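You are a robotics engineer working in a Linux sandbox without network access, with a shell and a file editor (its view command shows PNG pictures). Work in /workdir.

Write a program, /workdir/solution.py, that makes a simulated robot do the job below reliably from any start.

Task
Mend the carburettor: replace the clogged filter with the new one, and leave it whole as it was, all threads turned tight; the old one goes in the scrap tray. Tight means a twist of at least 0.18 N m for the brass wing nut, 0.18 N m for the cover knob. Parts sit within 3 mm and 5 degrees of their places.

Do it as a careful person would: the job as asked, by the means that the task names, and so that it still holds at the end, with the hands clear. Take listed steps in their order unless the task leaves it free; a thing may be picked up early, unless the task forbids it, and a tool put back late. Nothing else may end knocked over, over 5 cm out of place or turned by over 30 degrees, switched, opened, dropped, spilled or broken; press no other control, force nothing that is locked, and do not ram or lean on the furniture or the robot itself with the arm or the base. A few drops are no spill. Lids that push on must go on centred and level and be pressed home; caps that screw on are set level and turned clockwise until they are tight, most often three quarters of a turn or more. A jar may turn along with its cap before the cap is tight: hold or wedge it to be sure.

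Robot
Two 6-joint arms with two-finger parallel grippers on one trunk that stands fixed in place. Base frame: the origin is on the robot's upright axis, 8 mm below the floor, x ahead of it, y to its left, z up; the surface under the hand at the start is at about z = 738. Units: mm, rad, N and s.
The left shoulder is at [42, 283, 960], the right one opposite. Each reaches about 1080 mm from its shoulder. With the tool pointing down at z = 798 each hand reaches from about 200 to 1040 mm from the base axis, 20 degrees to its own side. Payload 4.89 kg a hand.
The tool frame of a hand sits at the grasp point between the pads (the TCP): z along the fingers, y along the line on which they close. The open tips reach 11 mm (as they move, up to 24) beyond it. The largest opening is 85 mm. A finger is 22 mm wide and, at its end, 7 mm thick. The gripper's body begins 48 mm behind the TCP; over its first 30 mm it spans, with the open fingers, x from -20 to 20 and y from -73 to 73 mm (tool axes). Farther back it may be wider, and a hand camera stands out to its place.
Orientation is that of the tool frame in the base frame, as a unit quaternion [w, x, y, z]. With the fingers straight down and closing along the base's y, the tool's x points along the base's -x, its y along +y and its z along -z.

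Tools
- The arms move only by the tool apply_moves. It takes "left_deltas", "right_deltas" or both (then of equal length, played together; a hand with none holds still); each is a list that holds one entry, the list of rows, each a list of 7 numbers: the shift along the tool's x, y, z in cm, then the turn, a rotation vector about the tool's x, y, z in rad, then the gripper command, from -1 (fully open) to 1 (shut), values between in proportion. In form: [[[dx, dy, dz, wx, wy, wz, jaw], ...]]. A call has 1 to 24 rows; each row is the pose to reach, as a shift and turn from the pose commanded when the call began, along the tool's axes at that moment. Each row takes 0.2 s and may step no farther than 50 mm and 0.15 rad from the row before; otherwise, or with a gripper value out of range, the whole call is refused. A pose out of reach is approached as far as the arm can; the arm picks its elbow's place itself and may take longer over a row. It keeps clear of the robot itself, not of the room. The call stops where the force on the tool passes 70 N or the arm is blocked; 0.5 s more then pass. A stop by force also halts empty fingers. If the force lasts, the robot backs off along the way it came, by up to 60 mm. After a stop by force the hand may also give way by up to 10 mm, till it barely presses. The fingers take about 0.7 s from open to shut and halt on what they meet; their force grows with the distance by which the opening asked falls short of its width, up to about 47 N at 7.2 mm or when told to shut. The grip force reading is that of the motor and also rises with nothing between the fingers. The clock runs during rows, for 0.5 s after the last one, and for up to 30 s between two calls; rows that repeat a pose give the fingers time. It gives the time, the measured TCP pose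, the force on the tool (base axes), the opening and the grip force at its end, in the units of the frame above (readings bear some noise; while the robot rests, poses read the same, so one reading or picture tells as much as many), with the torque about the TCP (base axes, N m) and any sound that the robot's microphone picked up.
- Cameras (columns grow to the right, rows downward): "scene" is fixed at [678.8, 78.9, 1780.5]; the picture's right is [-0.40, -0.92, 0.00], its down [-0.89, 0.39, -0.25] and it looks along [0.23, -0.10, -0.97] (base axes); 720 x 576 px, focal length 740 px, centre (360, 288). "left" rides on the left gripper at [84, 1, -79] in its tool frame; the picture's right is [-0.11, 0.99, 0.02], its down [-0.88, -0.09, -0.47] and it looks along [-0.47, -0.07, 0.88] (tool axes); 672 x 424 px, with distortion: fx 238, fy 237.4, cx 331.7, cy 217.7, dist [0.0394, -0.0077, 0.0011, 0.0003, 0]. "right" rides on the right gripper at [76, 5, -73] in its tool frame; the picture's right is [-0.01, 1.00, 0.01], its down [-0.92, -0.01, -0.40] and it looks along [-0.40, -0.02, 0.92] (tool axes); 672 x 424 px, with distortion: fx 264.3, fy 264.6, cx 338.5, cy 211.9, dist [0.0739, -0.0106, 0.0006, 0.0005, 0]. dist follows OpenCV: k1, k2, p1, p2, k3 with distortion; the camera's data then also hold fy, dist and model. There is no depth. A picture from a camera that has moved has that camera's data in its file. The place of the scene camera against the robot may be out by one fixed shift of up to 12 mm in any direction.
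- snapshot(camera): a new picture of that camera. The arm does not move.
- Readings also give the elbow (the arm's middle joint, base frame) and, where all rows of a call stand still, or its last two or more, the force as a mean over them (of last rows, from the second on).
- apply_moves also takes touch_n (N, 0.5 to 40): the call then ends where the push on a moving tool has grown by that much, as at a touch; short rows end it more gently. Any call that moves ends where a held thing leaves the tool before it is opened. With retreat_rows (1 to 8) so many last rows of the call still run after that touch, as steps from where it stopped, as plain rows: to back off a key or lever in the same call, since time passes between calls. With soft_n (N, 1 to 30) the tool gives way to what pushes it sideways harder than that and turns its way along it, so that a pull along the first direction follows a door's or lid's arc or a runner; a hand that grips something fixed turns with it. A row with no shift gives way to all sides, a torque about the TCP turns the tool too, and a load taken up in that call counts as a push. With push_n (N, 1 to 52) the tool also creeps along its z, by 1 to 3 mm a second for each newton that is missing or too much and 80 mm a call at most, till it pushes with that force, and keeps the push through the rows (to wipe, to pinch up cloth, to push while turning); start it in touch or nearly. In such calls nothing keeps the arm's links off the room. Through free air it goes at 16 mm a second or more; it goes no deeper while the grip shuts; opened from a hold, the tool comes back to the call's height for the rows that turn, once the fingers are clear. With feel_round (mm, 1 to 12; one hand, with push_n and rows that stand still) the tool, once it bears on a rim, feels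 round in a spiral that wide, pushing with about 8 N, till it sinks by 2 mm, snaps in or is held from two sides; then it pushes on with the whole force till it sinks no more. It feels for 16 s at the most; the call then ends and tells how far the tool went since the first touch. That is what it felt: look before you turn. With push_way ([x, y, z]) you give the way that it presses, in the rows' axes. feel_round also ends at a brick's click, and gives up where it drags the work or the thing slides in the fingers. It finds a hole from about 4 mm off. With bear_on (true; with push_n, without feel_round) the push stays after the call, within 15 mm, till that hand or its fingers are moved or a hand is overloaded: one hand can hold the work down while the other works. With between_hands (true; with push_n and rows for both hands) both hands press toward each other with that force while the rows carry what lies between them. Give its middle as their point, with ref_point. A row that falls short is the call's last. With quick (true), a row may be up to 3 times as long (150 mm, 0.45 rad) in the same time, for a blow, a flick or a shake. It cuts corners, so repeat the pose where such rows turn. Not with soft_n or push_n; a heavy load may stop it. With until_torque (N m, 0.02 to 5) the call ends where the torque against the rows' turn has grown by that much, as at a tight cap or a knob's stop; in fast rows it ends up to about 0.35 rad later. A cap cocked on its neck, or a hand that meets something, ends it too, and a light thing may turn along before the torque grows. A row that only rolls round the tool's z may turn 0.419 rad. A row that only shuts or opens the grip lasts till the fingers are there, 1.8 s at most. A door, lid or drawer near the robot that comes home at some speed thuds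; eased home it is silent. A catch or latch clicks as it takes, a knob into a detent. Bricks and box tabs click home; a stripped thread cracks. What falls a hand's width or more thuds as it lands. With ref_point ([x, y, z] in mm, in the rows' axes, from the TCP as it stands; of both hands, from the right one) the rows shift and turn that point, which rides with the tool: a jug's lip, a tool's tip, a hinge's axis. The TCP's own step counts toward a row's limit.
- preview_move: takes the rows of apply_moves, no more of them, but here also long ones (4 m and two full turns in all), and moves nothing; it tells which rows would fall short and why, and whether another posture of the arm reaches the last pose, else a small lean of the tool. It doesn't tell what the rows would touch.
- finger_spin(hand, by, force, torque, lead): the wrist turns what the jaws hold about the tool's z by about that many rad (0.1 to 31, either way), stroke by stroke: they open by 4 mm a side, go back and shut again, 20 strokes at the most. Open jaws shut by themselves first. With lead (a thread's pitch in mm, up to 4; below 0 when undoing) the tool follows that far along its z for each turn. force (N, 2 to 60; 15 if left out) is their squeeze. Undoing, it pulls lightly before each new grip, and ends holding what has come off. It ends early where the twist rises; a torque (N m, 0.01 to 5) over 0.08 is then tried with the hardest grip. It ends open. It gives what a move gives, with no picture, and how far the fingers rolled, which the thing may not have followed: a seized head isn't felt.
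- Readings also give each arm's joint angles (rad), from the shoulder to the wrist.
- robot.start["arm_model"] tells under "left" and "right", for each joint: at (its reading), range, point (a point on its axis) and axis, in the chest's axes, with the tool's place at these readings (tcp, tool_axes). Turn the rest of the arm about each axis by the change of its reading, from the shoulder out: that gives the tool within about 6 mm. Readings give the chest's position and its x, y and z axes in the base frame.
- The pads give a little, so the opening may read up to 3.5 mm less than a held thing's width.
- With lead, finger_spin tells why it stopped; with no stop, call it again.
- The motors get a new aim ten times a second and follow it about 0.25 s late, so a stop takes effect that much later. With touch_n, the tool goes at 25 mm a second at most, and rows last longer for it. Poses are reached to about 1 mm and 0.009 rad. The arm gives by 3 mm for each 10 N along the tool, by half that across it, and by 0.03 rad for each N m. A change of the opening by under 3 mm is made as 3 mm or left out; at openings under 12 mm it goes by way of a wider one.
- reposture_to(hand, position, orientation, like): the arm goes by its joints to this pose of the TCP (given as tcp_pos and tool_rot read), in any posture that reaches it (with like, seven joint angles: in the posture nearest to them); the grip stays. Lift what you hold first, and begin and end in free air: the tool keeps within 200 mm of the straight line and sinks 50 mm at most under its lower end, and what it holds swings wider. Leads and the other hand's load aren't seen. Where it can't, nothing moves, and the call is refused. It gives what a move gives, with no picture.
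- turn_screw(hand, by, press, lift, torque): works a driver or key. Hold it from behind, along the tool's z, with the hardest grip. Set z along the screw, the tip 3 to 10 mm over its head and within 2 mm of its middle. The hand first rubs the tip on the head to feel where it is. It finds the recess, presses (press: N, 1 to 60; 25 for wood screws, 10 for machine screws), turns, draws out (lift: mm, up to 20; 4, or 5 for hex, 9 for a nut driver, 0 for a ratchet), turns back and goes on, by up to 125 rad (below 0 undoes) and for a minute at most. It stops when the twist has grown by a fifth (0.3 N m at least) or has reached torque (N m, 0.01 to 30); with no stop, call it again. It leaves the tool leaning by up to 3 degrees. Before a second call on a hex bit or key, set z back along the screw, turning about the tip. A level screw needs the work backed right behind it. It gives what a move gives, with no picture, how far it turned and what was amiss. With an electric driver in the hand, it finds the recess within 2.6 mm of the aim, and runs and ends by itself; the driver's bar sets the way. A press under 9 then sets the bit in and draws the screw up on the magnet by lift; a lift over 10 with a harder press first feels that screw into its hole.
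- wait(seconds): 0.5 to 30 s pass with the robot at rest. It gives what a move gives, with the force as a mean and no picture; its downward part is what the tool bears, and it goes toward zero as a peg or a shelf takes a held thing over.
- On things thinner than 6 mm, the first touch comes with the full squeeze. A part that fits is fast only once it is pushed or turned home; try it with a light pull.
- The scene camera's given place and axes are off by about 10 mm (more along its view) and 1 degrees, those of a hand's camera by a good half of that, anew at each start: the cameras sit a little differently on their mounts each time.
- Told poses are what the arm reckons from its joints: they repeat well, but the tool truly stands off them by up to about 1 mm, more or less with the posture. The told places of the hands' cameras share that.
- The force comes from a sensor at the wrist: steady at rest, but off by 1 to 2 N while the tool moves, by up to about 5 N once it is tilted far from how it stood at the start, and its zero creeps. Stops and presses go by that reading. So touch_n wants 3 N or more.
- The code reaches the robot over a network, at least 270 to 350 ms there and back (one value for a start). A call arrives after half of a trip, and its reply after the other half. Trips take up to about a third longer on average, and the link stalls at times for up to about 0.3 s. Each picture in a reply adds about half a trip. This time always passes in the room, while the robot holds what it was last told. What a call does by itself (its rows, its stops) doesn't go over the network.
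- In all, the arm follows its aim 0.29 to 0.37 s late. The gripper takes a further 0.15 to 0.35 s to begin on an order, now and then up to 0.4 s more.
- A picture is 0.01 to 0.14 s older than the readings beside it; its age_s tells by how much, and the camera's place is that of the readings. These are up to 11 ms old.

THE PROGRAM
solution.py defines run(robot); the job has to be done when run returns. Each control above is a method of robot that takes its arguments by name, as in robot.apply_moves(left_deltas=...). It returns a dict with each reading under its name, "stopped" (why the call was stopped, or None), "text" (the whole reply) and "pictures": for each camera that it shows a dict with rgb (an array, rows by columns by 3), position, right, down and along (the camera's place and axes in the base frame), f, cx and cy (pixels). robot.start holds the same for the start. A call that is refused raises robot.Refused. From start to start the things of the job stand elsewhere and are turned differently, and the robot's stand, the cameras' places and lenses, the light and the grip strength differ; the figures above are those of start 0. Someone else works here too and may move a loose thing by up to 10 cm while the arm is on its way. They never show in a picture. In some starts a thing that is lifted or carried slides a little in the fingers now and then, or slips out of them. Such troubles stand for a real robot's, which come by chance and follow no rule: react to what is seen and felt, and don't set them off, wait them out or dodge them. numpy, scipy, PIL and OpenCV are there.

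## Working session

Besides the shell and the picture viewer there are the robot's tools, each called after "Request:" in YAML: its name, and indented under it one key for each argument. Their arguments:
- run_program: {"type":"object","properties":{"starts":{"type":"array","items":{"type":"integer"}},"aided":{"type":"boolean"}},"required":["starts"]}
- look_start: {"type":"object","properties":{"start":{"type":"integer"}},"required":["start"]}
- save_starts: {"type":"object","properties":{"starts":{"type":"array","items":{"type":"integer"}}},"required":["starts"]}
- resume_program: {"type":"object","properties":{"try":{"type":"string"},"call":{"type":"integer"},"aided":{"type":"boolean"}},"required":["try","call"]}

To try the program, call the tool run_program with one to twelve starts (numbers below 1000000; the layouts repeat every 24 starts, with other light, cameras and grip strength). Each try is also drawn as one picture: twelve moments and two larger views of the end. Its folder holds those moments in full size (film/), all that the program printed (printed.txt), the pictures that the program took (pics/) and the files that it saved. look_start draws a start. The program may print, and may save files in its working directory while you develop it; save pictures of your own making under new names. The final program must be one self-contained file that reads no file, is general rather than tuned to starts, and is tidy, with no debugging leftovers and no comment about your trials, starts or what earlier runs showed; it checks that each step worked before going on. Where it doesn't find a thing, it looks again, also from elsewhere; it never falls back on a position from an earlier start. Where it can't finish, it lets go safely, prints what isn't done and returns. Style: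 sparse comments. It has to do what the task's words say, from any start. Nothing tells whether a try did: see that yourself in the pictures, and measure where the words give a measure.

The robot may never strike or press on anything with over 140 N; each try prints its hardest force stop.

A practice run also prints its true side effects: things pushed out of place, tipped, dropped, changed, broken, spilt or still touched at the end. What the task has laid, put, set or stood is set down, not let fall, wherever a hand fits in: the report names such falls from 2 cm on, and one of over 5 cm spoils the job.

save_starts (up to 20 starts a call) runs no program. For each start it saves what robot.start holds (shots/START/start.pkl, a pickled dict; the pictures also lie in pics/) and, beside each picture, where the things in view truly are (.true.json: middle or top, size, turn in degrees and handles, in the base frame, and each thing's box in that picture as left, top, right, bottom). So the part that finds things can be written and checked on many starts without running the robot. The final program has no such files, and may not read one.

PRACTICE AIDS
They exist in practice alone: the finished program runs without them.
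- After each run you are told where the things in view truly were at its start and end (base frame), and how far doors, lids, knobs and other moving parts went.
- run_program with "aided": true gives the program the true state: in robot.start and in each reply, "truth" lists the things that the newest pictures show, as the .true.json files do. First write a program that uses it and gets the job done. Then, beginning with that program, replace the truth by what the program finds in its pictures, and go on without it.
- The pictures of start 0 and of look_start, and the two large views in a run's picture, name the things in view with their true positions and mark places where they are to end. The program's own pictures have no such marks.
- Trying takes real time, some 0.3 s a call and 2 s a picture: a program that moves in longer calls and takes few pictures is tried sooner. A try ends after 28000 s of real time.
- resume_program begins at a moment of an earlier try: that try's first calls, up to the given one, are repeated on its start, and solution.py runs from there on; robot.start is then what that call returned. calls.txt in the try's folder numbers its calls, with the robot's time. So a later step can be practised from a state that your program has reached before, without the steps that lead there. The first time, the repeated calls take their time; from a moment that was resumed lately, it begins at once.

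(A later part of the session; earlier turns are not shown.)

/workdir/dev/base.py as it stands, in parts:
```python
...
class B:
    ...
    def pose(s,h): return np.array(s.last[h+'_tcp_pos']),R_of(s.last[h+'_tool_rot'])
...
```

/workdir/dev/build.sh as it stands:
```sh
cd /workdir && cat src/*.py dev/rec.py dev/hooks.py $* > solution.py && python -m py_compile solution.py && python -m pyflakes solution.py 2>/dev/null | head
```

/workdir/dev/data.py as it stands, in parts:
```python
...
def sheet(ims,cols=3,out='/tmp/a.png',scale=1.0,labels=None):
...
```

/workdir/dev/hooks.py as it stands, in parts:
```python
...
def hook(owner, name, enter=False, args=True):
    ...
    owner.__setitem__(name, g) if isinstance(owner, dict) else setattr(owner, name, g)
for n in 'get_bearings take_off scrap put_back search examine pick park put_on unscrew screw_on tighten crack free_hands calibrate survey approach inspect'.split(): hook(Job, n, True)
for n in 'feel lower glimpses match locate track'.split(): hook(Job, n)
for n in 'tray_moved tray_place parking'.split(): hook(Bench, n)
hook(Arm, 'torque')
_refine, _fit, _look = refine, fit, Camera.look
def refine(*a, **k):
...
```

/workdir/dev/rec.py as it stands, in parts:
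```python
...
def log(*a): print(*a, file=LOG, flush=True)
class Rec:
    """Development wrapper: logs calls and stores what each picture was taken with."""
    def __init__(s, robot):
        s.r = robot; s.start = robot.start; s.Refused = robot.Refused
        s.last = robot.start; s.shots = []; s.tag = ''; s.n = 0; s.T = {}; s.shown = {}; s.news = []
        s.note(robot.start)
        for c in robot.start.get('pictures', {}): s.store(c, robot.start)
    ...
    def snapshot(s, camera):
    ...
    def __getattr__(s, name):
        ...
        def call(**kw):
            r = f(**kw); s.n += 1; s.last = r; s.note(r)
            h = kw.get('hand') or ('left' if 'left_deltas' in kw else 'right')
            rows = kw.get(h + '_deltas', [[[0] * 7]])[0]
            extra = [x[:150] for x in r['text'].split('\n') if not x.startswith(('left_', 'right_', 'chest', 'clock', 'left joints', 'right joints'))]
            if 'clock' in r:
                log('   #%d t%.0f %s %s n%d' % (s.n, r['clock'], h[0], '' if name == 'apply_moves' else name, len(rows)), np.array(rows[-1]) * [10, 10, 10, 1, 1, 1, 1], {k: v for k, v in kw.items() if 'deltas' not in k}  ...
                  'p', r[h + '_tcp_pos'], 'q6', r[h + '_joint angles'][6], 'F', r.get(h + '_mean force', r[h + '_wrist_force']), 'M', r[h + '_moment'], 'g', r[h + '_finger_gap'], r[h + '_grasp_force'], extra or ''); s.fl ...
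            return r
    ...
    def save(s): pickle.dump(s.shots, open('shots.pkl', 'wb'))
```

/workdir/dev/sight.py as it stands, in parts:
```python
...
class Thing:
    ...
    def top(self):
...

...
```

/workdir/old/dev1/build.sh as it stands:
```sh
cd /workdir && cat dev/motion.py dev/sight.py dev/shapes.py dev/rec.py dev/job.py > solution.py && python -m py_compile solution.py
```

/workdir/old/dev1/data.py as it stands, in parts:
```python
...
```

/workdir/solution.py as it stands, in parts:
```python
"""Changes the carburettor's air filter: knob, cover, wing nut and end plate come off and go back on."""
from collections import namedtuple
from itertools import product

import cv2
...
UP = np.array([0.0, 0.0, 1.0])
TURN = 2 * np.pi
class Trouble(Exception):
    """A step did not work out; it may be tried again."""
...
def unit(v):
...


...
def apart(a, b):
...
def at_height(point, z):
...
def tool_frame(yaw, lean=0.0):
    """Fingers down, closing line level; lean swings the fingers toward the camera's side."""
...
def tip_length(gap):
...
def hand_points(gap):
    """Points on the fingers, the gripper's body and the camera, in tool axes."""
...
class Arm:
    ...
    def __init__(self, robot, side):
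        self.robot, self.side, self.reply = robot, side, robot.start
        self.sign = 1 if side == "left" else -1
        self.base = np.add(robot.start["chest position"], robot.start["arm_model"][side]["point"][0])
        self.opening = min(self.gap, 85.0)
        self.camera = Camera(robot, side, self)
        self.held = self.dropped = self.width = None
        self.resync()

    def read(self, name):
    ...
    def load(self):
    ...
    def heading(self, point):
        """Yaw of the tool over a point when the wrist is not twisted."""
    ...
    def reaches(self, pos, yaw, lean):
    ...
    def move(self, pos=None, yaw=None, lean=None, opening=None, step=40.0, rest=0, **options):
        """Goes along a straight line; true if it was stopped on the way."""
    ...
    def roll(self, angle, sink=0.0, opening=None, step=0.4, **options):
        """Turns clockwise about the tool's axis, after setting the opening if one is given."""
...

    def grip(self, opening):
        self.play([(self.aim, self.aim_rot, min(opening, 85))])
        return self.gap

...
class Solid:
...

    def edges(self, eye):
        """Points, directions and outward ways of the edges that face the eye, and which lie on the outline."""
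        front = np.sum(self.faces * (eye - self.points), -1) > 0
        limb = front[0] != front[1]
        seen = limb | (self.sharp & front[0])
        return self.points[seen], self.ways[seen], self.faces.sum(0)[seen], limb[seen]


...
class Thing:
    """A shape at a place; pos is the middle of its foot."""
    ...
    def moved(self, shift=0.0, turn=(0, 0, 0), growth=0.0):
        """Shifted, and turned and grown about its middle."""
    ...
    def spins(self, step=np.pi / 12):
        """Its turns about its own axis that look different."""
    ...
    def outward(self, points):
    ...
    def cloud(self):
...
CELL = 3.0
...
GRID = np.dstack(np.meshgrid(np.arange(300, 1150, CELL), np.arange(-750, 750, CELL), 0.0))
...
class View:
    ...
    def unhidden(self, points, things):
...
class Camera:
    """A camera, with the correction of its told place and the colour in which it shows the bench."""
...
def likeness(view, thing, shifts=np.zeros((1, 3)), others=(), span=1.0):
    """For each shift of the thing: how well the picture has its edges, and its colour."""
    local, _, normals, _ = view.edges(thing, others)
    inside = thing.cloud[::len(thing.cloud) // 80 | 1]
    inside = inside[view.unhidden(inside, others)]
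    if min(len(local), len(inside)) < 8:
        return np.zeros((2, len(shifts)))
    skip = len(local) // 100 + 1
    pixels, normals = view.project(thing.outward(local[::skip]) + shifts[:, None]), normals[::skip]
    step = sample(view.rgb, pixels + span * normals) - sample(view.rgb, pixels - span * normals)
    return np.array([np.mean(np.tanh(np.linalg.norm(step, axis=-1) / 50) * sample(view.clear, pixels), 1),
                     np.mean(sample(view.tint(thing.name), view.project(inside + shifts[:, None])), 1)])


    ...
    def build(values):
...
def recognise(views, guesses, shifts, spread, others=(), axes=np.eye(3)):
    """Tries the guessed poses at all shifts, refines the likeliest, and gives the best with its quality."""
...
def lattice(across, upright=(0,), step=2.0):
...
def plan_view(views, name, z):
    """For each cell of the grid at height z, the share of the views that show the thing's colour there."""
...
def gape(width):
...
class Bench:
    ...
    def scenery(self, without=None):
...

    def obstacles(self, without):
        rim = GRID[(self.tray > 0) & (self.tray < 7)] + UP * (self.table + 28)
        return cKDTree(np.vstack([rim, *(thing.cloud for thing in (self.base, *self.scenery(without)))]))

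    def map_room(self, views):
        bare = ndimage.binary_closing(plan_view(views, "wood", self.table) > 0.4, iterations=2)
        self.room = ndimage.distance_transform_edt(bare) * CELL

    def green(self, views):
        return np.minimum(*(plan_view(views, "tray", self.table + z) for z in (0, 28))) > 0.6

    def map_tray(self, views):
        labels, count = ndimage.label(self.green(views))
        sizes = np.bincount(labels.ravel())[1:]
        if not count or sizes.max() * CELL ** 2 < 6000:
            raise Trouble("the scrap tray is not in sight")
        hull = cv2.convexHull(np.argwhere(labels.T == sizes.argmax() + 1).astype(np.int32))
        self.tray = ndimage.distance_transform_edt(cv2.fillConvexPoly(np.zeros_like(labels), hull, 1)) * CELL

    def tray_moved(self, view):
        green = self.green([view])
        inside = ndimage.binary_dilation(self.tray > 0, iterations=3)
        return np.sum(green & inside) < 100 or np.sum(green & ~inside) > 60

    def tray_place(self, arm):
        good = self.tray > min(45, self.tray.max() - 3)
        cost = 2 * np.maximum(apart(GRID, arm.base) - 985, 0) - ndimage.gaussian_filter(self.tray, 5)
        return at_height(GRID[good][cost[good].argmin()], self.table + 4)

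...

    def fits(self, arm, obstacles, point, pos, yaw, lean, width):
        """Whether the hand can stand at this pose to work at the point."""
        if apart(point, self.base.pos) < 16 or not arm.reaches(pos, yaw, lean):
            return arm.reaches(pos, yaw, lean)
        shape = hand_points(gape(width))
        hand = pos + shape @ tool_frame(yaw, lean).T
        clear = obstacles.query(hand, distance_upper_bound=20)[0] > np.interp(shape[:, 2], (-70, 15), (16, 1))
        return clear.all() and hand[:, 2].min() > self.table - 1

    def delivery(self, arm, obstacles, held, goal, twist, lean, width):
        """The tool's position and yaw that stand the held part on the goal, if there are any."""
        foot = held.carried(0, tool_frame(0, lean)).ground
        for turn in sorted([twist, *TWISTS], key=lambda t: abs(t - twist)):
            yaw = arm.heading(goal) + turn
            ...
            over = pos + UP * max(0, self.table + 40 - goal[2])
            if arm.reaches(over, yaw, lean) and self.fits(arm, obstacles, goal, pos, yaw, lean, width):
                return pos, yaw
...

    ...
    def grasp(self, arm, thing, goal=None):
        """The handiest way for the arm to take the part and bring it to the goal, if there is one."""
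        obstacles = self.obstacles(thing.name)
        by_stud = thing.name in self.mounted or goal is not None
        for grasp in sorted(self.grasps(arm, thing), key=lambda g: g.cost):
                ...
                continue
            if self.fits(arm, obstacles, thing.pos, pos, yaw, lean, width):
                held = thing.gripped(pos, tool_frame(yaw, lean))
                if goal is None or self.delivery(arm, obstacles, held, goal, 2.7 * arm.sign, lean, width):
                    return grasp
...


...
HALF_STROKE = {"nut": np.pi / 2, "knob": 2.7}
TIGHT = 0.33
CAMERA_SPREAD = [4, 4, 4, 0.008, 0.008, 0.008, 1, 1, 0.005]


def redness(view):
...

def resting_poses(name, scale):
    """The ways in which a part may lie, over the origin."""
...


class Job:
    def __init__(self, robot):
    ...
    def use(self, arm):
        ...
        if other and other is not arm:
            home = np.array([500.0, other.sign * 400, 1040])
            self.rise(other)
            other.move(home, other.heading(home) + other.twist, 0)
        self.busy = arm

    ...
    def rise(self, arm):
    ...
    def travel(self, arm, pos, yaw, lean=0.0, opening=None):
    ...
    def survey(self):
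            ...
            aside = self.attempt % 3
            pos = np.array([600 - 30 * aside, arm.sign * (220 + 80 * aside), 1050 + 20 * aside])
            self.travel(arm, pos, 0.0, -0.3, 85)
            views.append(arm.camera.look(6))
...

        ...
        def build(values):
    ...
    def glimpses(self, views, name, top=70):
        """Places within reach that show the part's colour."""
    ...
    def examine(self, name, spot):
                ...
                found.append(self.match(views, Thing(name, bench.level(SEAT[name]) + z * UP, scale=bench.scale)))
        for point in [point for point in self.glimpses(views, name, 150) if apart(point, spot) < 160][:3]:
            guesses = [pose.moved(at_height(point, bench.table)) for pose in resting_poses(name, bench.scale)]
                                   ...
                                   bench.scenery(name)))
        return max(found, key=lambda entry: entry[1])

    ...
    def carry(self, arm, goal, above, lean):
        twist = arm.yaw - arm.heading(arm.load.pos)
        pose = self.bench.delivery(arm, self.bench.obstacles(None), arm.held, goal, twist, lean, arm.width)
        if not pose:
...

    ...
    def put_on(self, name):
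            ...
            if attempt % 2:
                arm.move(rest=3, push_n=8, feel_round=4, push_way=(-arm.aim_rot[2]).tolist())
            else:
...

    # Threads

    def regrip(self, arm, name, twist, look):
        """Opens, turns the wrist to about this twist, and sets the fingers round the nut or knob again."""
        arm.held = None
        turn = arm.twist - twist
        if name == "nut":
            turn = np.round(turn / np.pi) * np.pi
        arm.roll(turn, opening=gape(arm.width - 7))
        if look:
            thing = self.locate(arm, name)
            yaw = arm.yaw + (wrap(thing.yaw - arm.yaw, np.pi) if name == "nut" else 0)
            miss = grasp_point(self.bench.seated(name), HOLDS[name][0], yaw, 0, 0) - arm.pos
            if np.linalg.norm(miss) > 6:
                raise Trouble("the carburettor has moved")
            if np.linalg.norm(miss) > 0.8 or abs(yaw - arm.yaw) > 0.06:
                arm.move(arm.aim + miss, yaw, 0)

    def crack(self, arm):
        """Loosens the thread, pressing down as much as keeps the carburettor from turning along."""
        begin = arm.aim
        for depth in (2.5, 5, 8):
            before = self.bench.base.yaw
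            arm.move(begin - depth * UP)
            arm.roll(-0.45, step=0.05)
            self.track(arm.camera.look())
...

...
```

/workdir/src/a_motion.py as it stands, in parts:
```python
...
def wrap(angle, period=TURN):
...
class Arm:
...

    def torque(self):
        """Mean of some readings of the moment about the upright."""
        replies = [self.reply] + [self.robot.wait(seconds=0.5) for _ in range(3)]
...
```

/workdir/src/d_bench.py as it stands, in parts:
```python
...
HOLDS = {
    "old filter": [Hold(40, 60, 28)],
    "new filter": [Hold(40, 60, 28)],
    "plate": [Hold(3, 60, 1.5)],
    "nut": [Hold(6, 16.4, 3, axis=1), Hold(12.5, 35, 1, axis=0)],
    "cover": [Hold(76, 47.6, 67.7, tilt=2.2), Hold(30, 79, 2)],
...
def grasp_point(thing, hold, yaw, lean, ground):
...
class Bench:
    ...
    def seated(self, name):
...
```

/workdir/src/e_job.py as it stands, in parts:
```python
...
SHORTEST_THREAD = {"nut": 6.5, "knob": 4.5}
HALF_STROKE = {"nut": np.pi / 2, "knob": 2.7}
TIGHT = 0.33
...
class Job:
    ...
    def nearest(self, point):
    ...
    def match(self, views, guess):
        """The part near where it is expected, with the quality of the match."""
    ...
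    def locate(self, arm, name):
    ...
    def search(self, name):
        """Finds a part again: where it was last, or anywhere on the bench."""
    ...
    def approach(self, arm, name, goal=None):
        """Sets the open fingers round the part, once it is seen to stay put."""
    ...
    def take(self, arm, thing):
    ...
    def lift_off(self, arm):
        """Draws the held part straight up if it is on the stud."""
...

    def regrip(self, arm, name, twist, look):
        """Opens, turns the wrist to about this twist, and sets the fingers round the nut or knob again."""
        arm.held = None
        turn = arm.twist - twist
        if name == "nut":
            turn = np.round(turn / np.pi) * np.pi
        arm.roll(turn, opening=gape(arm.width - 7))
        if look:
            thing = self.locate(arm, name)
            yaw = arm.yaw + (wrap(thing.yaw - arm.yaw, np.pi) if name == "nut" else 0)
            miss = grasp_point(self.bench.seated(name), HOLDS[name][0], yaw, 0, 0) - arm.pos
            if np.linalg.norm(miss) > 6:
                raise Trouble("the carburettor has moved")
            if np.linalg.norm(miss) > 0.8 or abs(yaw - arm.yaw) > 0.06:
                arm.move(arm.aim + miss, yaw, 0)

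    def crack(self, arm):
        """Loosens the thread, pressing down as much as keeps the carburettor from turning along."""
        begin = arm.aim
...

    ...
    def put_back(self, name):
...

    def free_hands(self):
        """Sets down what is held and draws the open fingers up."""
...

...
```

View /tmp/a.png

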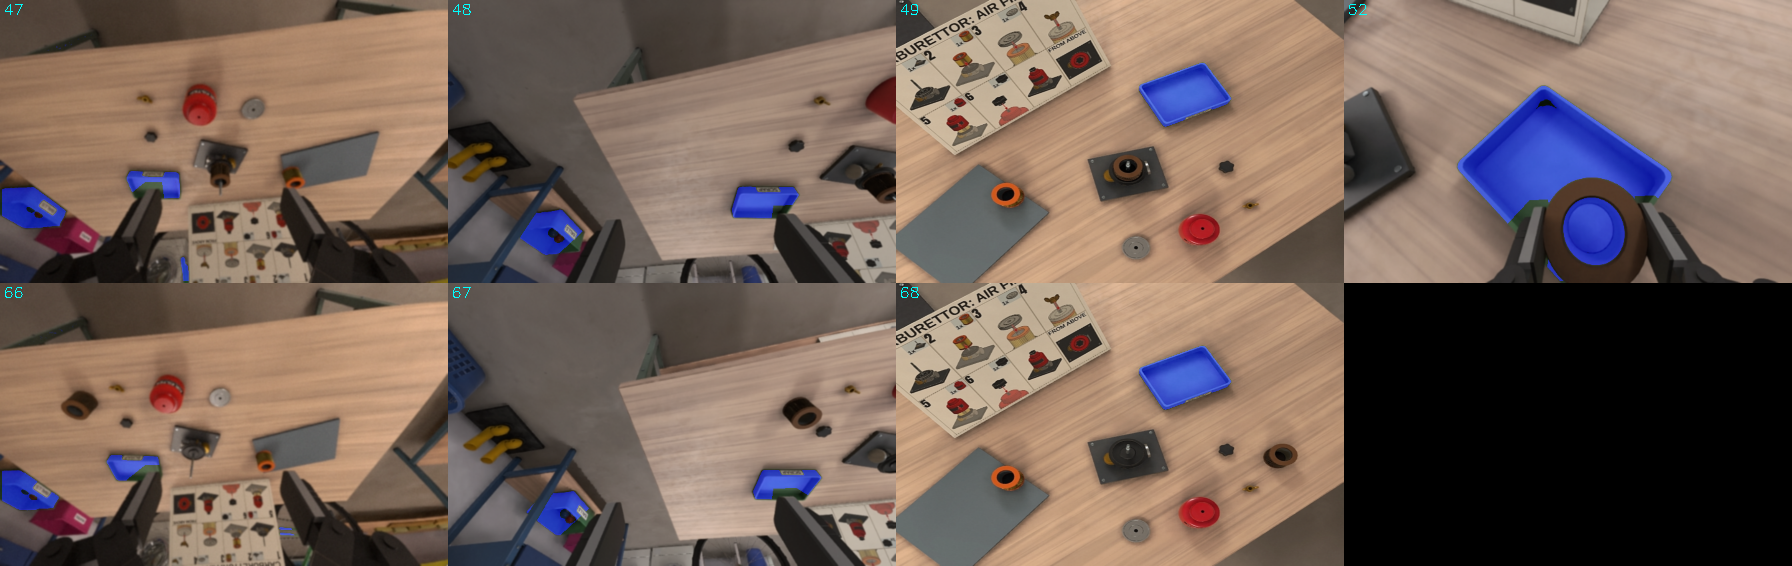

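```bash
cd /workdir && cat > dev/ed.py <<'E'
import glob
def rep(old,new):
    hits=[p for p in glob.glob('/workdir/src/*.py')+['/workdir/dev/rec.py','/workdir/dev/hooks.py'] for _ in range(open(p).read().count(old))]
    assert len(hits)==1,(hits,old)
    s=open(hits[0]).read(); open(hits[0],'w').write(s.replace(old,new))
def swap(start,end,new):
    hits=[p for p in glob.glob('/workdir/src/*.py') if start in open(p).read()]
    assert len(hits)==1,(hits,start)
    s=open(hits[0]).read(); a=s.index(start); b=s.index(end,a+1); open(hits[0],'w').write(s[:a]+new+s[b:])
E
python - <<'E'
exec(open('/workdir/dev/ed.py').read())
rep('''    def edges(self, eye):''','''    def front(self, eye):
        """Points on the faces that are turned toward the eye."""
        return self.points[np.sum(self.faces * unit(eye - self.points), -1).min(0) > 0.55]

    def edges(self, eye):''')
rep('''    inside = thing.cloud[::len(thing.cloud) // 80 | 1]
    inside = inside[view.unhidden(inside, others)]
''','''    inside = thing.outward(np.vstack([solid.front(thing.inward(view.eye)) for solid in thing.solids]))
    inside = inside[::len(inside) // 80 | 1]
    inside = inside[view.unhidden(inside, [thing, *others])]
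''')
swap('    def green(self','    def tray_place','''    def green(self, views):
        return np.minimum(*(plan_view(views, "tray", self.table + z) for z in (0, 28)))

    def map_tray(self, views):
        green = self.green(views)
        labels = ndimage.label(ndimage.binary_opening(green > 0.45))[0]
        sizes = np.bincount(labels[green > 0.6], minlength=2)[1:]
        if sizes.max() * CELL ** 2 < 3000:
            raise Trouble("the scrap tray is not in sight")
        hull = cv2.convexHull(np.argwhere(labels.T == sizes.argmax() + 1).astype(np.int32))
        self.tray = ndimage.distance_transform_edt(cv2.fillConvexPoly(np.zeros_like(labels), hull, 1)) * CELL

    def tray_moved(self, view):
        green = (self.green([view]) > 0.6) & (apart(GRID, view.eye) < 250)
        inside = ndimage.binary_dilation(self.tray > 0, iterations=4)
        return np.sum(green & inside) < 100 or np.sum(green & ~inside) > 80

''')
rep("self.travel(arm, pos, 0.0, -0.3, 85)","self.travel(arm, pos, 0.0, -0.5, 85)")
rep("pos = np.array([600 - 30 * aside, arm.sign * (220 + 80 * aside), 1050 + 20 * aside])","pos = np.array([680 - 40 * aside, arm.sign * (220 + 80 * aside), 1080])")
swap('    def fits(self','    def delivery','''    def fits(self, arm, obstacles, pos, yaw, lean, opening):
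        """Whether the hand can stand at this pose."""
        if not arm.reaches(pos, yaw, lean):
            return False
        shape = hand_points(opening)
        hand = pos + shape @ tool_frame(yaw, lean).T
        clear = obstacles.query(hand, distance_upper_bound=20)[0] > np.interp(shape[:, 2], (-70, 15), (16, 1))
        return clear.all() and hand[:, 2].min() > self.table - 1

    def steadying(self, arm):
        """How shut fingers get onto the base plate from the side: a place to start from, the place, yaw and lean."""
        obstacles = self.obstacles("base")
        corners = self.base.outward([(x * i, y * j, 12.4) for x, y in ((66, 38), (54, 51))
                                     for i, j in product((-1, 1), repeat=2)])
        corners = sorted(corners, key=lambda point: apart(point, arm.base))[:4]
        for lean, twist, point in product((0.95, 0.75), (2.7, 2.3, -2.7, 1.9, -2.3), corners):
            yaw = arm.heading(point) + arm.sign * twist
            rot = tool_frame(yaw, lean)
            pos = point - rot @ [-11, 0, tip_length(0)]
            way = np.linspace(pos - 150 * rot[:, 2] + 40 * UP, pos + 10 * UP, 6)
            inward = unit(rot[:2, 2]) @ unit(self.base.pos[:2] - point[:2]) > 0.7
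            if inward and all(self.fits(arm, obstacles, place, yaw, lean, 0) for place in way):
                return way[0], pos, yaw, lean
        return None

''')
swap('    def obstacles','    def map_room','''    def obstacles(self, without=None, point=np.zeros(3)):
        """What a hand has to keep clear of; at a point on the stud, that is not the carburettor."""
        rim = GRID[(self.tray > 0) & (self.tray < 7)] + UP * (self.table + 28)
        things = [thing for thing in (self.base, *self.scenery()) if thing.name != without
                  and max(apart(point, self.base.pos), apart(thing.pos, self.base.pos)) > 16]
        return cKDTree(np.vstack([rim, *(thing.cloud for thing in things)]))

''')
rep("self.fits(arm, obstacles, goal, pos, yaw, lean, width)","self.fits(arm, obstacles, pos, yaw, lean, gape(width))")
rep("self.fits(arm, obstacles, thing.pos, pos, yaw, lean, width)","self.fits(arm, here, pos, yaw, lean, gape(width))")
rep("        obstacles = self.obstacles(thing.name)\n","        here = self.obstacles(thing.name, thing.pos)\n        there = None if goal is None else self.obstacles(thing.name, goal)\n")
rep("self.delivery(arm, obstacles, held, goal, 2.7","self.delivery(arm, there, held, goal, 2.7")
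rep("self.bench.obstacles(None), arm.held","self.bench.obstacles(point=goal), arm.held")
swap('def resting_poses','class Job','''def resting_poses(name, scale, tilt):
    """The ways in which a part may lie at this tilt, over the origin."""
    upright = Thing(name, np.zeros(3), scale=scale)
    starts, yaws = (upright.spins(np.pi / 2), np.arange(24) * TURN / 24) if tilt % np.pi else (upright.spins(), [0])
    poses = [start.moved(turn=[0, tilt, 0]).moved(turn=UP * yaw) for start, yaw in product(starts, yaws)]
    if "filter" in name:  # Its ends are alike; the nearer one counts as its top.
        poses = [pose for pose in poses if pose.rot[0, 2] < 0.01]
    return [pose.moved(-pose.ground) for pose in poses]


''')
rep('TIGHT = 0.33\n','''TIGHT = 0.33
TILTS = {"old filter": [0, np.pi / 2], "new filter": [0, np.pi / 2], "plate": [0, np.pi],
         "nut": [0, 0.75, 1.8, np.pi], "cover": [0, np.pi / 2, np.pi], "knob": [0, 0.8, np.pi]}
''')
swap('        for point in [point for point in self.glimpses','        return max(found','''        points = [point for point in self.glimpses(views, name, 150) if apart(point, spot) < 160]
        for point, tilt in product(points[:3], TILTS[name]):
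            guesses = [pose.moved(at_height(point, bench.table)) for pose in resting_poses(name, bench.scale, tilt)]
            floors = np.arange(0, 125 if apart(point, bench.base.pos) < 50 else 13, 4)
            found.append(recognise(views, guesses, lattice(18, floors, 3), [5, 5, 5, 0.1, 0.1, 0.2],
                                   bench.scenery(name)))
''')
rep('from collections import namedtuple\n','from collections import namedtuple\nfrom contextlib import contextmanager\n')
rep("        self.camera = Camera(robot, side, self)\n","        self.home = np.array([500.0, self.sign * 400, 1040])\n        self.camera = Camera(robot, side, self)\n")
rep('''            home = np.array([500.0, other.sign * 400, 1040])
            self.rise(other)
            other.move(home, other.heading(home) + other.twist, 0)
''','''            self.rise(other)
            other.go_home()
''')
rep('''    def grip(self, opening):''','''    def go_home(self):
        self.move(self.home, self.heading(self.home) + np.clip(self.twist, -2.7, 2.7), 0)

    def grip(self, opening):''')
rep('''    # Threads

''','''    # Threads

    @contextmanager
    def steadied(self):
        """The idle hand holds the carburettor down by its base plate meanwhile."""
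        helper = next(arm for arm in self.arms if arm is not self.busy)
        way = self.bench.steadying(helper)
        if not way:
            raise Trouble("there is no room to hold the carburettor")
        start, pos, yaw, lean = way
        try:
            helper.roll(helper.yaw - helper.heading(helper.aim) - yaw + helper.heading(pos), opening=0)
            helper.move(start, yaw, lean)
            helper.move(pos + 10 * UP)
            if not helper.move(pos - 8 * UP, step=3, touch_n=5):
                raise Trouble("the fingers did not meet the base plate")
            helper.press(20, bear_on=True)
            yield
        finally:
            if helper.aim[2] < start[2]:
                helper.move(helper.aim + 10 * UP)
                helper.move(start)
            helper.go_home()

''')
rep('''    def go_home(self):''','''    def press(self, force, **options):
        self.move(rest=5, push_n=force, push_way=(-self.aim_rot[2]).tolist(), **options)

    def go_home(self):''')
rep("arm.move(rest=3, push_n=8, feel_round=4, push_way=(-arm.aim_rot[2]).tolist())","arm.press(8, feel_round=4)")
rep("h = kw.get('hand') or ('left' if 'left_deltas' in kw else 'right')","h = s.h = 'left' if 'left_deltas' in kw else 'right' if 'right_deltas' in kw else s.h")
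rep("s.last = robot.start; s.shots","s.h = 'left'; s.last = robot.start; s.shots")
E
grep -n -B3 -A3 '>> screw_on(knob' runs/024_start10/log.txt | cut -c1-100; grep -n -B3 -A3 '>> screw_on(nut' runs/024_start10/log.txt | cut -c1-100
cat > dev/res.py <<'E'
"""usage: res.py RUN CALL [experiment.py] -> builds solution.py with the state of that moment"""
import sys,pickle,re,os,numpy as np
d,n=sys.argv[1],int(sys.argv[2]); S=pickle.load(open(f'/workdir/runs/{d}/shots.pkl','rb'))
nxt=[s for s in S if s['n']>n and 'fix' in s]; s=nxt[0] if nxt else [s for s in S if 'fix' in s][-1]
cams={x['cam']:(x['fix'].tolist(),x['wood'].tolist()) for x in S if 'fix' in x}
th=lambda t:(t['name'],t['pos'].tolist(),t['rot'].tolist(),float(t['scale']))
scenes=[x for x in S if 'survey' in x['tag'] and x['n']<=n][-3:]
st=dict(cams=cams,base=th(s['base']),mounted={k:float(v) for k,v in s['mounted'].items()},loose=[th(t) for t in s['loose'].values()])
open('/tmp/state.py','w').write('''
STATE = %r
def resume(robot):
    global JOB
    rec = Rec(robot); w = rec.wait(seconds=0.5); pics = {}
    for c in ('left', 'right', 'scene'): pics.update(rec.snapshot(camera=c)['pictures'])
    rec.start = {**w, 'pictures': pics, 'arm_model': {'left': {'point': [[60, 420, 0]]}, 'right': {'point': [[60, -420, 0]]}}}
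    job = JOB = Job(rec); b = job.bench; T = lambda t: Thing(t[0], t[1], np.array(t[2]), t[3])
    for c in (job.overhead, *(a.camera for a in job.arms)): c.fix, c.wood = map(np.array, STATE['cams'][c.name])
    b.base, b.mounted, b.loose = T(STATE['base']), STATE['mounted'], {t[0]: T(t) for t in STATE['loose']}
    job.busy = max(job.arms, key=lambda a: a.pos[0]); job.threads = {'nut': 8, 'knob': 6}
    return job, rec
def run(robot):
    job, rec = resume(robot)
    try: experiment(job, rec)
    except Exception: print(traceback.format_exc()[-900:])
    finally: rec.snapshot(camera='scene'); rec.save()
''' % st)
os.system('sh /workdir/dev/build.sh /tmp/state.py '+sys.argv[3])
E
```

```text
933-= lower(left 868.63) 1.13
934-   #447 t815 l  n1 [ 0.    0.    0.    0.    0.    0.   -0.15]  p [916.7, 168.0, 899.0] q6 0.007
935-      T cover knob [917, 169, 878] yaw -59 tilt 0 [869, 886]
936:>> screw_on(knob)
937->>> approach(left knob)
938-   #448 t816 l  n1 [ -1.09  -0.33 -38.79   0.     0.     0.    -0.15]  p [917.7, 167.7, 938.6] q
939-   #449 snap left approach(left knob) locate(left knob) (shot 83)
580-   #301 t565 l  n1 [ 0.    0.    0.    0.    0.    0.   -0.04]  p [917.5, 167.2, 877.7] q6 1.45 
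581-      T new filter [917, 168, 809] yaw -102 tilt 0 [785, 833]
582-      T brass wing nut [918, 169, 856] yaw -103 tilt 0 [848, 863]
583:>> screw_on(nut)
584->>> approach(left nut)
585-   #302 t567 l  n1 [  0.     0.   -30.01   0.     0.     0.    -0.04]  p [917.5, 167.0, 907.7] q
586-   #303 t568 l  n4 [ 0.    0.    0.    0.    0.    1.31 -0.04]  p [917.6, 166.9, 907.3] q6 0.133
```

```bash
cd /workdir && cat > dev/exp2.py <<'E'
def experiment(job, rec):
    name = 'knob'; bench, arm, half = job.bench, job.busy, HALF_STROKE[name]
    job.approach(arm, name)
    def steps(n, a, lim=9):
        for k in range(n):
            arm.roll(a); m = [arm.read('moment')[2]] + [rec.wait(seconds=.5)[arm.side + '_moment'][2] for _ in range(2)]
            print(np.array(m), int(rec.T['cover knob']['yaw']), int(rec.T['mower carburettor']['yaw']), end=' | ')
            if m[0] > lim: break
        print()
    with job.steadied():
        rec.snapshot(camera='scene'); rec.snapshot(camera='right')
        for stroke in range(12):
            job.regrip(arm, name, half - 0.3, stroke % 3 == 2)
            turn = half + arm.twist
            if not arm.roll(turn, turn / TURN, arm.squeeze, 0.25, until_torque=0.2): bench.mounted[name] -= turn / TURN
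            else:
                print('stop', stroke, bench.mounted[name], arm.read('moment'))
                if bench.mounted[name] < 1.5: break
        job.regrip(arm, name, 2.0, True); arm.grip(arm.squeeze)
        steps(12, 0.08, 0.5); steps(12, -0.08); steps(36, 0.08)
        arm.grip(50)
E
python dev/res.py 024_start10 447 dev/exp2.py
```

```text
(no output)
```

Request:
resume_program:
  try: "024_start10"
  call: 447
  aided: true

```text
start 10: the program ran to its end; ended at 1153 s after 211 calls; force stops 0; side effects: none; picture: runs/025_start10/film.png
truly, at the start (base frame, mm): mower carburettor middle [918.0, 169.0, 805.0], turned -118.0 degrees; new filter middle [799.0, 419.0, 770.0], turned -84.0 degrees; air filter cover middle [918.0, 169.0, 824.0], turned -118.0 degrees; cover knob middle [918.0, 169.0, 873.0], turned 86.0 degrees; scrap tray top [974.0, -120.0, 741.0], turned -76.0 degrees; air cleaner board middle [890.0, 434.0, 741.0], turned -90.0 degrees
truly, at the end (base frame, mm): mower carburettor middle [918.0, 161.0, 805.0], turned -147.0 degrees; air filter cover middle [918.0, 161.0, 824.0], turned -127.0 degrees; cover knob middle [918.0, 161.0, 871.0], turned -8.0 degrees; clogged filter middle [975.0, -117.0, 765.0], turned -133.0 degrees; air cleaner leaflet middle [1213.0, 159.0, 869.0], turned -87.0 degrees; air cleaner board middle [890.0, 433.0, 741.0], turned -90.0 degrees; scrap tray middle [974.0, -120.0, 751.0], turned -76.0 degrees
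stop 8 -0.7448112420444204 [-0.14 -0.33 -0.19]
[0.29 0.12 0.13] 94 -137 | [0.29 0.12 0.17] 89 -137 | [0.33 0.14 0.2 ] 85 -137 | [0.32 0.21 0.08] 80 -137 | [0.45 0.41 0.32] 76 -137 | [0.63 0.45 0.33] 71 -137 | 
[-0.2  -0.09 -0.09] 75 -136 | [-0.36 -0.07 -0.11] 79 -136 | [-0.4  -0.2  -0.16] 83 -135 | [-0.33 -0.24  0.05] 87 -135 | [-0.32 -0.15 -0.12] 92 -135 | [-0.23  0.01 -0.01] 96 -135 | [-0.19 -0.07 -0.11] 100 -135 | [-0.13 -0.08 -0.15] 105 -135 | [-0.12 -0.02 -0.08] 110 -135 | [-0.09 -0.07  0.03] 114 -136 | [-0.08  0.    0.02] 118 -136 | [-0.05 -0.03  0.  ] 123 -136 | 
[ 0.02 -0.01 -0.01] 118 -136 | [ 0.06 -0.07  0.05] 113 -136 | [0.1  0.05 0.05] 109 -136 | [ 0.02 -0.12  0.07] 104 -136 | [0.12 0.13 0.08] 99 -136 | [0.15 0.09 0.1 ] 95 -136 | [0.22 0.04 0.11] 90 -137 | [0.26 0.19 0.12] 86 -137 | [0.47 0.18 0.27] 82 -137 | [0.37 0.29 0.31] 77 -137 | [0.56 0.46 0.4 ] 73 -137 | [0.56 0.45 0.27] 68 -137 | [0.77 0.28 0.39] 64 -137 | [0.72 0.32 0.32] 59 -137 | [0.87 0.56 0.18] 55 -138 | [0.88 0.53 0.28] 50 -138 | [1.04 0.68 0.37] 46 -138 | [1.12 0.8  0.45] 42 -139 | [1.03 0.7  0.39] 37 -139 | [1.16 0.79 0.48] 33 -140 | [1.27 0.72 0.52] 29 -140 | [1.25 0.71 0.54] 25 -141 | [1.07 0.66 0.53] 21 -142 | [1.34 0.81 0.59] 17 -143 | [1.35 0.67 0.62] 15 -143 | [1.39 0.72 0.48] 11 -144 | [1.34 0.93 0.61] 9 -144 | [1.27 0.8  0.67] 7 -145 | [1.29 0.65 0.55] 5 -145 | [1.19 0.64 0.55] 3 -145 | [1.1  0.62 0.38] 2 -145 | [0.96 0.75 0.45] 0 -145 | [1.1  0.65 0.59] -1 -145 | [1.46 0.78 0.5 ] -3 -146 | [1.49 0.85 0.63] -6 -147 | [1.56 0.86 0.62] -10 -148 |
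```

```bash
cd /workdir && L=runs/025_start10/log.txt; grep -v -E ' wait |^      T [^m]|match' $L | sed 's/  */ /g' | cut -c1-250 | sed -n '14,48p'; grep -c -i -E 'crack|sound|heard' $L; python - <<'E'
exec(open('dev/off.py').read())
S=load('runs/025_start10'); print([(i,s['cam'],s['tag'][:10]) for i,s in enumerate(S)][6:14])
sheet([cv2.resize(S[i]['pic']['rgb'],None,fx=f,fy=f) for i,f in ((8,.55),(9,.75),(10,.75))])
E
```

```text
= locate(left knob) <knob [916.6 167.9 868.1] tilt 0.00 yaw 0.02>
= approach(left knob) <knob [916.6 167.9 868.1] tilt 0.00 yaw 0.02>
 #10 t826 r n2 [ 0. 0. 0. 0. 0. -0.02 1. ] p [499.8, -399.7, 1038.3] q6 2.69 F [-0.4, 0.3, -0.6] M [-0.03, -0.07, 0.0] g 0.0 63.0 
 #11 t830 r n14 [ 342.52 -385.89 143.38 0.35 0.9 -0.69 1. ] p [766.6, 42.9, 897.6] q6 2.723 F [0.1, 0.0, -3.1] M [0.28, -0.23, 0.02] g 0.0 63.0 
 #12 t832 r n5 [-24.4 0. 167.45 0. 0. 0. 1. ] p [839.3, 140.8, 780.4] q6 2.794 F [-0.5, 0.9, -3.1] M [0.2, -0.24, -0.09] g 0.0 62.6 
 #13 t834 r n6 [-14.64 0. 10.47 0. 0. 0. 1. ] {'touch_n': 5} p [839.0, 140.5, 770.9] q6 2.796 F [0.1, 0.6, -2.3] M [0.31, -0.28, -0.04] g 0.0 62.7 ["stopped in row 6 (right hand): the force on the tool changed by as much as was asked; the commanded p
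 #14 t836 r n6 [0. 0. 0. 0. 0. 0. 1.] {'push_n': 20, 'push_way': [-0.8134155047893736, -0.0, 0.5816830894638835], 'bear_on': True} p [838.6, 140.1, 770.6] q6 2.801 F [-2.89, -0.86, 15.16] M [0.56, -0.34, -0.05] g 0.0 83.0 
 #15 snap scene approach(left knob) locate(left knob) (shot 5)
 #16 snap right approach(left knob) locate(left knob) (shot 6)
 #17 t840 l n8 [ 0. 0. 0. -0. -0. -2.4 -0.04] p [916.3, 167.9, 896.0] q6 2.403 F [1.1, 0.2, -1.2] M [0.0, 0.15, -0.02] g 44.0 0.0 
 #18 t846 l n22 [0. 0. 0.81 0. 0. 5.1 0.4 ] {'until_torque': 0.2} p [917.0, 168.3, 895.3] q6 -2.704 F [6.0, -1.3, -0.2] M [0.11, 0.12, -0.01] g 30.4 61.2 
 #19 t850 l n14 [ 0. 0. 0. 0. 0. -5.1 -0.04] p [916.1, 168.3, 894.5] q6 2.4 F [1.5, 0.3, -2.1] M [-0.05, 0.21, -0.01] g 44.0 0.1 
 #20 t856 l n22 [0. 0. 0.81 0. 0. 5.1 0.4 ] {'until_torque': 0.2} p [916.8, 167.9, 893.9] q6 -2.698 F [5.1, 0.6, 0.4] M [-0.01, 0.19, 0.0] g 30.8 55.3 
 #21 t861 l n14 [ 0. 0. 0. 0. 0. -5.1 -0.04] p [916.0, 167.9, 894.0] q6 2.4 F [1.8, 0.1, -0.9] M [-0.02, 0.23, -0.03] g 44.4 0.0 
 #22 snap left locate(left knob) (shot 7)
 refine (<base [916.6 167.9 736. ] tilt 0.00 yaw -2.38> 0.73)
= locate(left knob) <knob [916.9 168.1 866.4] tilt 0.00 yaw 0.31>
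 #23 t863 l n1 [ 0.32 -0.45 0.85 0. 0. -0. -0.04] p [917.5, 168.3, 893.4] q6 2.395 F [1.4, 0.0, -1.0] M [0.0, 0.17, -0.03] g 44.4 0.1 
 #24 t869 l n22 [0. 0. 0.81 0. 0. 5.09 0.4 ] {'until_torque': 0.2} p [917.0, 168.0, 892.1] q6 -2.697 F [-1.0, 1.9, 0.4] M [-0.01, 0.17, 0.02] g 30.4 56.2 
 #25 t874 l n14 [ 0. 0. 0. 0. 0. -5.1 -0.04] p [917.2, 167.7, 892.0] q6 2.405 F [1.2, 0.1, -0.9] M [0.0, 0.17, -0.02] g 44.0 0.8 
 #26 t880 l n22 [0. 0. 0.81 0. 0. 5.1 0.4 ] {'until_torque': 0.2} p [917.7, 168.4, 890.6] q6 -2.707 F [-0.9, 1.6, -0.8] M [0.01, 0.17, -0.01] g 29.9 56.9 
 #27 t884 l n14 [ 0. 0. 0. 0. 0. -5.11 -0.04] p [917.3, 168.1, 891.1] q6 2.405 F [2.0, 0.4, -1.3] M [-0.06, 0.29, -0.02] g 44.9 0.0 
 #28 t890 l n22 [0. 0. 0.81 0. 0. 5.1 0.4 ] {'until_torque': 0.2} p [917.5, 168.3, 890.4] q6 -2.707 F [-0.7, 1.9, 0.2] M [0.0, 0.22, 0.01] g 30.4 55.8 
 #29 t894 l n14 [ 0. 0. 0. 0. 0. -5.11 -0.04] p [917.3, 167.7, 890.3] q6 2.41 F [1.7, 0.0, -0.9] M [0.01, 0.23, -0.01] g 44.0 0.1 
 #30 snap left locate(left knob) (shot 8)
 refine (<base [916.4 168.5 736. ] tilt 0.00 yaw -2.38> 0.79)
= locate(left knob) <knob [916.8 168.7 864. ] tilt 0.00 yaw 0.70>
 #31 t896 l n1 [-1.18 0.24 -0.4 0. 0. 0. -0.04] p [916.5, 168.9, 890.8] q6 2.405 F [1.2, 0.1, -1.3] M [0.0, 0.14, -0.01] g 44.4 0.0 
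 #32 t902 l n22 [0. 0. 0.81 0. 0. 5.1 0.4 ] {'until_torque': 0.2} p [916.9, 168.1, 890.0] q6 -2.7 F [1.8, -2.9, -0.5] M [0.28, 0.06, 0.02] g 30.8 55.3 
 #33 t906 l n14 [ 0. 0. 0. 0. 0. -5.1 -0.04] p [916.4, 169.4, 890.0] q6 2.402 F [1.2, 0.5, -1.3] M [-0.04, 0.16, -0.01] g 44.4 0.1 
 #34 t912 l n22 [0. 0. 0.81 0. 0. 5.1 0.4 ] {'until_torque': 0.2} p [916.2, 168.1, 888.9] q6 -2.705 F [4.0, -1.9, -0.2] M [0.0, 0.28, 0.0] g 30.4 55.9 
 #35 t916 l n14 [ 0. 0. 0. 0. 0. -5.1 -0.04] p [917.0, 168.8, 888.8] q6 2.405 F [1.5, -0.2, -1.4] M [0.04, 0.22, -0.01] g 44.4 0.1 
 #36 t922 l n22 [0. 0. 0.81 0. 0. 5.1 0.4 ] {'until_torque': 0.2} p [916.7, 168.4, 888.4] q6 -2.702 F [4.0, -1.9, -0.3] M [-0.04, 0.29, 0.03] g 29.9 57.4 
 #37 t926 l n14 [ 0. 0. 0. 0. 0. -5.1 -0.04] p [916.8, 169.1, 888.5] q6 2.398 F [1.9, -0.5, -0.6] M [0.09, 0.26, -0.02] g 44.9 0.3 
 #38 snap left locate(left knob) (shot 9)
0
[(6, 'right', 'approach(l'), (7, 'left', 'locate(lef'), (8, 'left', 'locate(lef'), (9, 'left', 'locate(lef'), (10, 'left', 'locate(lef'), (11, 'scene', 'locate(lef')]
```

View /tmp/a.png

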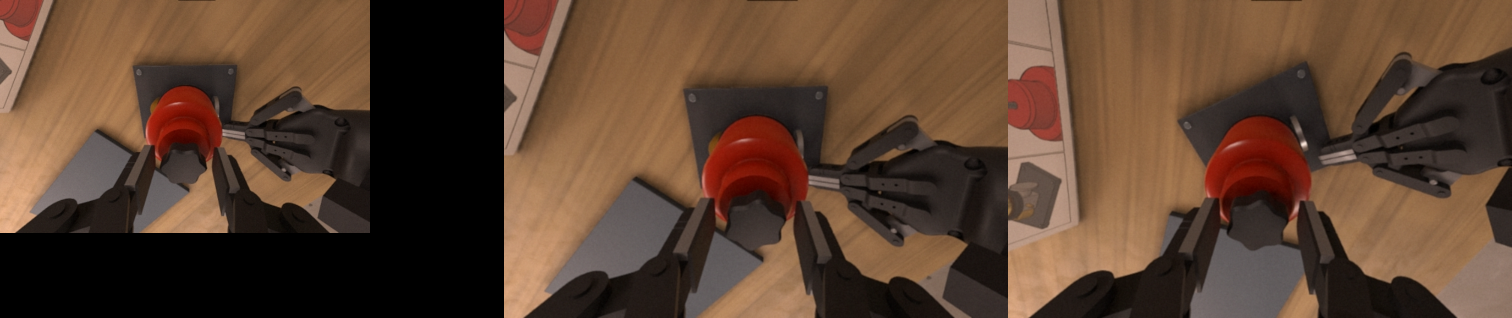

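```bash
cd /workdir && python - <<'E'
exec(open('/workdir/dev/ed.py').read())
swap('    def crack(self','    # Steps','''    def comes_free(self, arm, thing):
        """Tries the nut or knob with a light pull."""
        self.take(arm, thing)
        low, begin = arm.pos[2], arm.aim
        if not arm.move(begin + 5 * UP, step=2, touch_n=3.5) and arm.pos[2] > low + 3.5:
            return True
        arm.move(begin)
        arm.held = None
        return False

    def unscrew(self, name):
        bench, arm, half = self.bench, self.nearest(self.bench.base.pos), HALF_STROKE[name]
        self.approach(arm, name)
        turns = 0
        with self.steadied():
            for stroke in range(30):
                near = max(turns, bench.mounted[name]) + 2 * half / TURN > SHORTEST_THREAD[name]
                thing = self.regrip(arm, name, -half, near or stroke % 3 == 0)
                turn = max(half - arm.twist, 1.3)
                arm.roll(-turn, -turn / TURN, arm.squeeze, 0.4 if stroke else 0.15)
                turns += turn / TURN
                bench.mounted[name] += turn / TURN
                if near and self.comes_free(arm, thing.moved(UP * turn / TURN, UP * turn)):
                    break
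            else:
                raise Trouble(f"the {name} does not come off")
        self.threads[name] = bench.mounted[name]
        self.lift_off(arm)
        return arm

    def tighten(self, arm, name):
        """Turns on in small steps; true once the thread is tight."""
        self.regrip(arm, name, 1.0, True)
        zero, twists = arm.read("moment")[2], [0, 0]
        arm.grip(arm.squeeze)
        while min(twists[-2:]) < TIGHT and len(twists) < (22 if max(twists) > TIGHT / 2 else 12):
            arm.roll(0.08)
            twists.append(arm.read("moment")[2] - zero)
        return sorted(twists)[-2] > 0.8 * TIGHT

    def screw_on(self, name):
        bench, arm, half = self.bench, self.nearest(self.bench.base.pos), HALF_STROKE[name]
        self.approach(arm, name)
        with self.steadied():
            for stroke in range(30):
                self.regrip(arm, name, half - 0.3, stroke % 3 == 0)
                turn = max(half + arm.twist, 0.3)
                step = 0.25 if bench.mounted[name] < turn / TURN + 1 else 0.4
                if not arm.roll(turn, turn / TURN, arm.squeeze, step, until_torque=0.15):
                    bench.mounted[name] -= turn / TURN
                elif self.tighten(arm, name):
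                    return arm.grip(gape(arm.width))
        raise Trouble(f"the {name} does not get tight")

''')
rep('TIGHT = 0.33','TIGHT = 0.38')
swap('    def regrip(self','    def comes_free','''    def regrip(self, arm, name, twist, look):
        """Opens and turns the wrist to about this twist; with a look, centres the fingers on the part anew."""
        turn = arm.twist - twist
        if name == "nut":
            turn = np.round(turn / np.pi) * np.pi
        arm.roll(turn, opening=gape(arm.width - 7))
        if not look:
            return None
        thing = self.locate(arm, name)
        yaw = arm.yaw + (wrap(thing.yaw - arm.yaw, np.pi) if name == "nut" else 0)
        miss = grasp_point(self.bench.seated(name), HOLDS[name][0], yaw, 0, 0) - arm.pos
        if np.linalg.norm(miss) > 6:
            raise Trouble("the carburettor has moved")
        if np.linalg.norm(miss) > 0.8 or abs(yaw - arm.yaw) > 0.2:
            arm.move(arm.aim + miss, yaw, 0)
        return thing

''')
rep('''        if name == "nut":
            turn = np.round(turn / np.pi) * np.pi
''','''        if name == "nut":
            turn = min((t for t in (-np.pi, 0, np.pi) if abs(arm.twist - t) < 2.7), key=lambda t: abs(t - turn))
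''')
rep('''            raise Trouble("there is no room to hold the carburettor")
''','''            yield
            return
''')
s=open('src/a_motion.py').read(); open('src/a_motion.py','w').write(s[:s.index('\n    def torque(self)')])
rep("hook(Arm, 'torque')\n",""); rep(" crack free_hands"," free_hands"); rep("tray_place parking","tray_place parking steadying")
E
sh dev/build.sh
cat > dev/sum.py <<'E'
import sys,glob,re,pickle,numpy as np
for d in sorted(glob.glob('/workdir/runs/%s_*'%sys.argv[1]),key=lambda d:int(d.split('start')[-1])):
    L=open(d+'/log.txt').read().split('\n'); T={}; out=[]; first={}; tw=[]; on=False; step=''; ev=[]
    def off(n):
        c=T['mower carburettor']; t=T[n]; return '%s(%d,%d,t%d,z%d)'%(n.split()[-1][:3],t[0]-c[0],t[1]-c[1],t[4],round(t[5]-c[5]-{'filter':51.85,'plate':103.6,'nut':111.8,'cover':51.85,'knob':135}[n.split()[-1]]*(c[6]-c[5])/146))
    N={'new filter':'new filter','plate':'filter end plate','nut':'brass wing nut','cover':'air filter cover','knob':'cover knob'}
    for l in L:
        m=re.match(r'      T (.*?) (\[.*)',l)
        if m: T[m[1]]=[int(x) for x in re.findall(r'-?\d+',m[2])]; first.setdefault(m[1],T[m[1]])
        if l.startswith('> put_back(cover') and T and not out: out=[off(N[n]) for n in('new filter','plate','nut')]
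        if re.match('>+ tighten',l): on=True; tw.append([])
        if l.startswith('= tighten'): on=False
        m=re.search(r'M \[.*?, .*?, (.*?)\]',l)
        if on and m: tw[-1].append(float(m[1]))
    if T and out:
        out+=[off(N[n]) for n in('cover','knob')]; c,f=T['mower carburettor'],first['mower carburettor']
        out.append('carb(%d,%d,y%d) covyaw %d'%(c[0]-f[0],c[1]-f[1],c[3]-f[3],(T[N['cover']][3]-c[3]+180)%360-180))
    print(d.split('/')[-1],*out,'tw',[(len(t),sorted(t)[-2],max(t)) for t in tw],'holds',sum(l.startswith('= steadying') for l in L),'low',sum(l.startswith('= lower') for l in L),'tr',sum(l.startswith('TROUBLE') for l in L))
E
python dev/evloc.py | tail -24 | awk '{print $1,$2,$3,$NF}' | paste -sd';'
```

```text
held cover 33 0.62;held cover (stud) 0.67;held knob 19 0.75;held knob (stud) 0.91;held new filter 0.39;held new filter 0.25;held nut 21 0.54;held nut (stud) 0.64;held old filter 0.12;held old filter 0.57;held plate 35 0.72;held plate (stud) 0.79;loose cover 19 0.67;loose knob 19 0.92;loose new filter 0.40;loose nut 22 0.79;loose old filter 0.66;loose plate 22 0.60;on cover 19 0.85;on knob 91 0.79;on new filter 0.66;on nut 125 0.65;on old filter 0.69;on plate 22 0.54
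```

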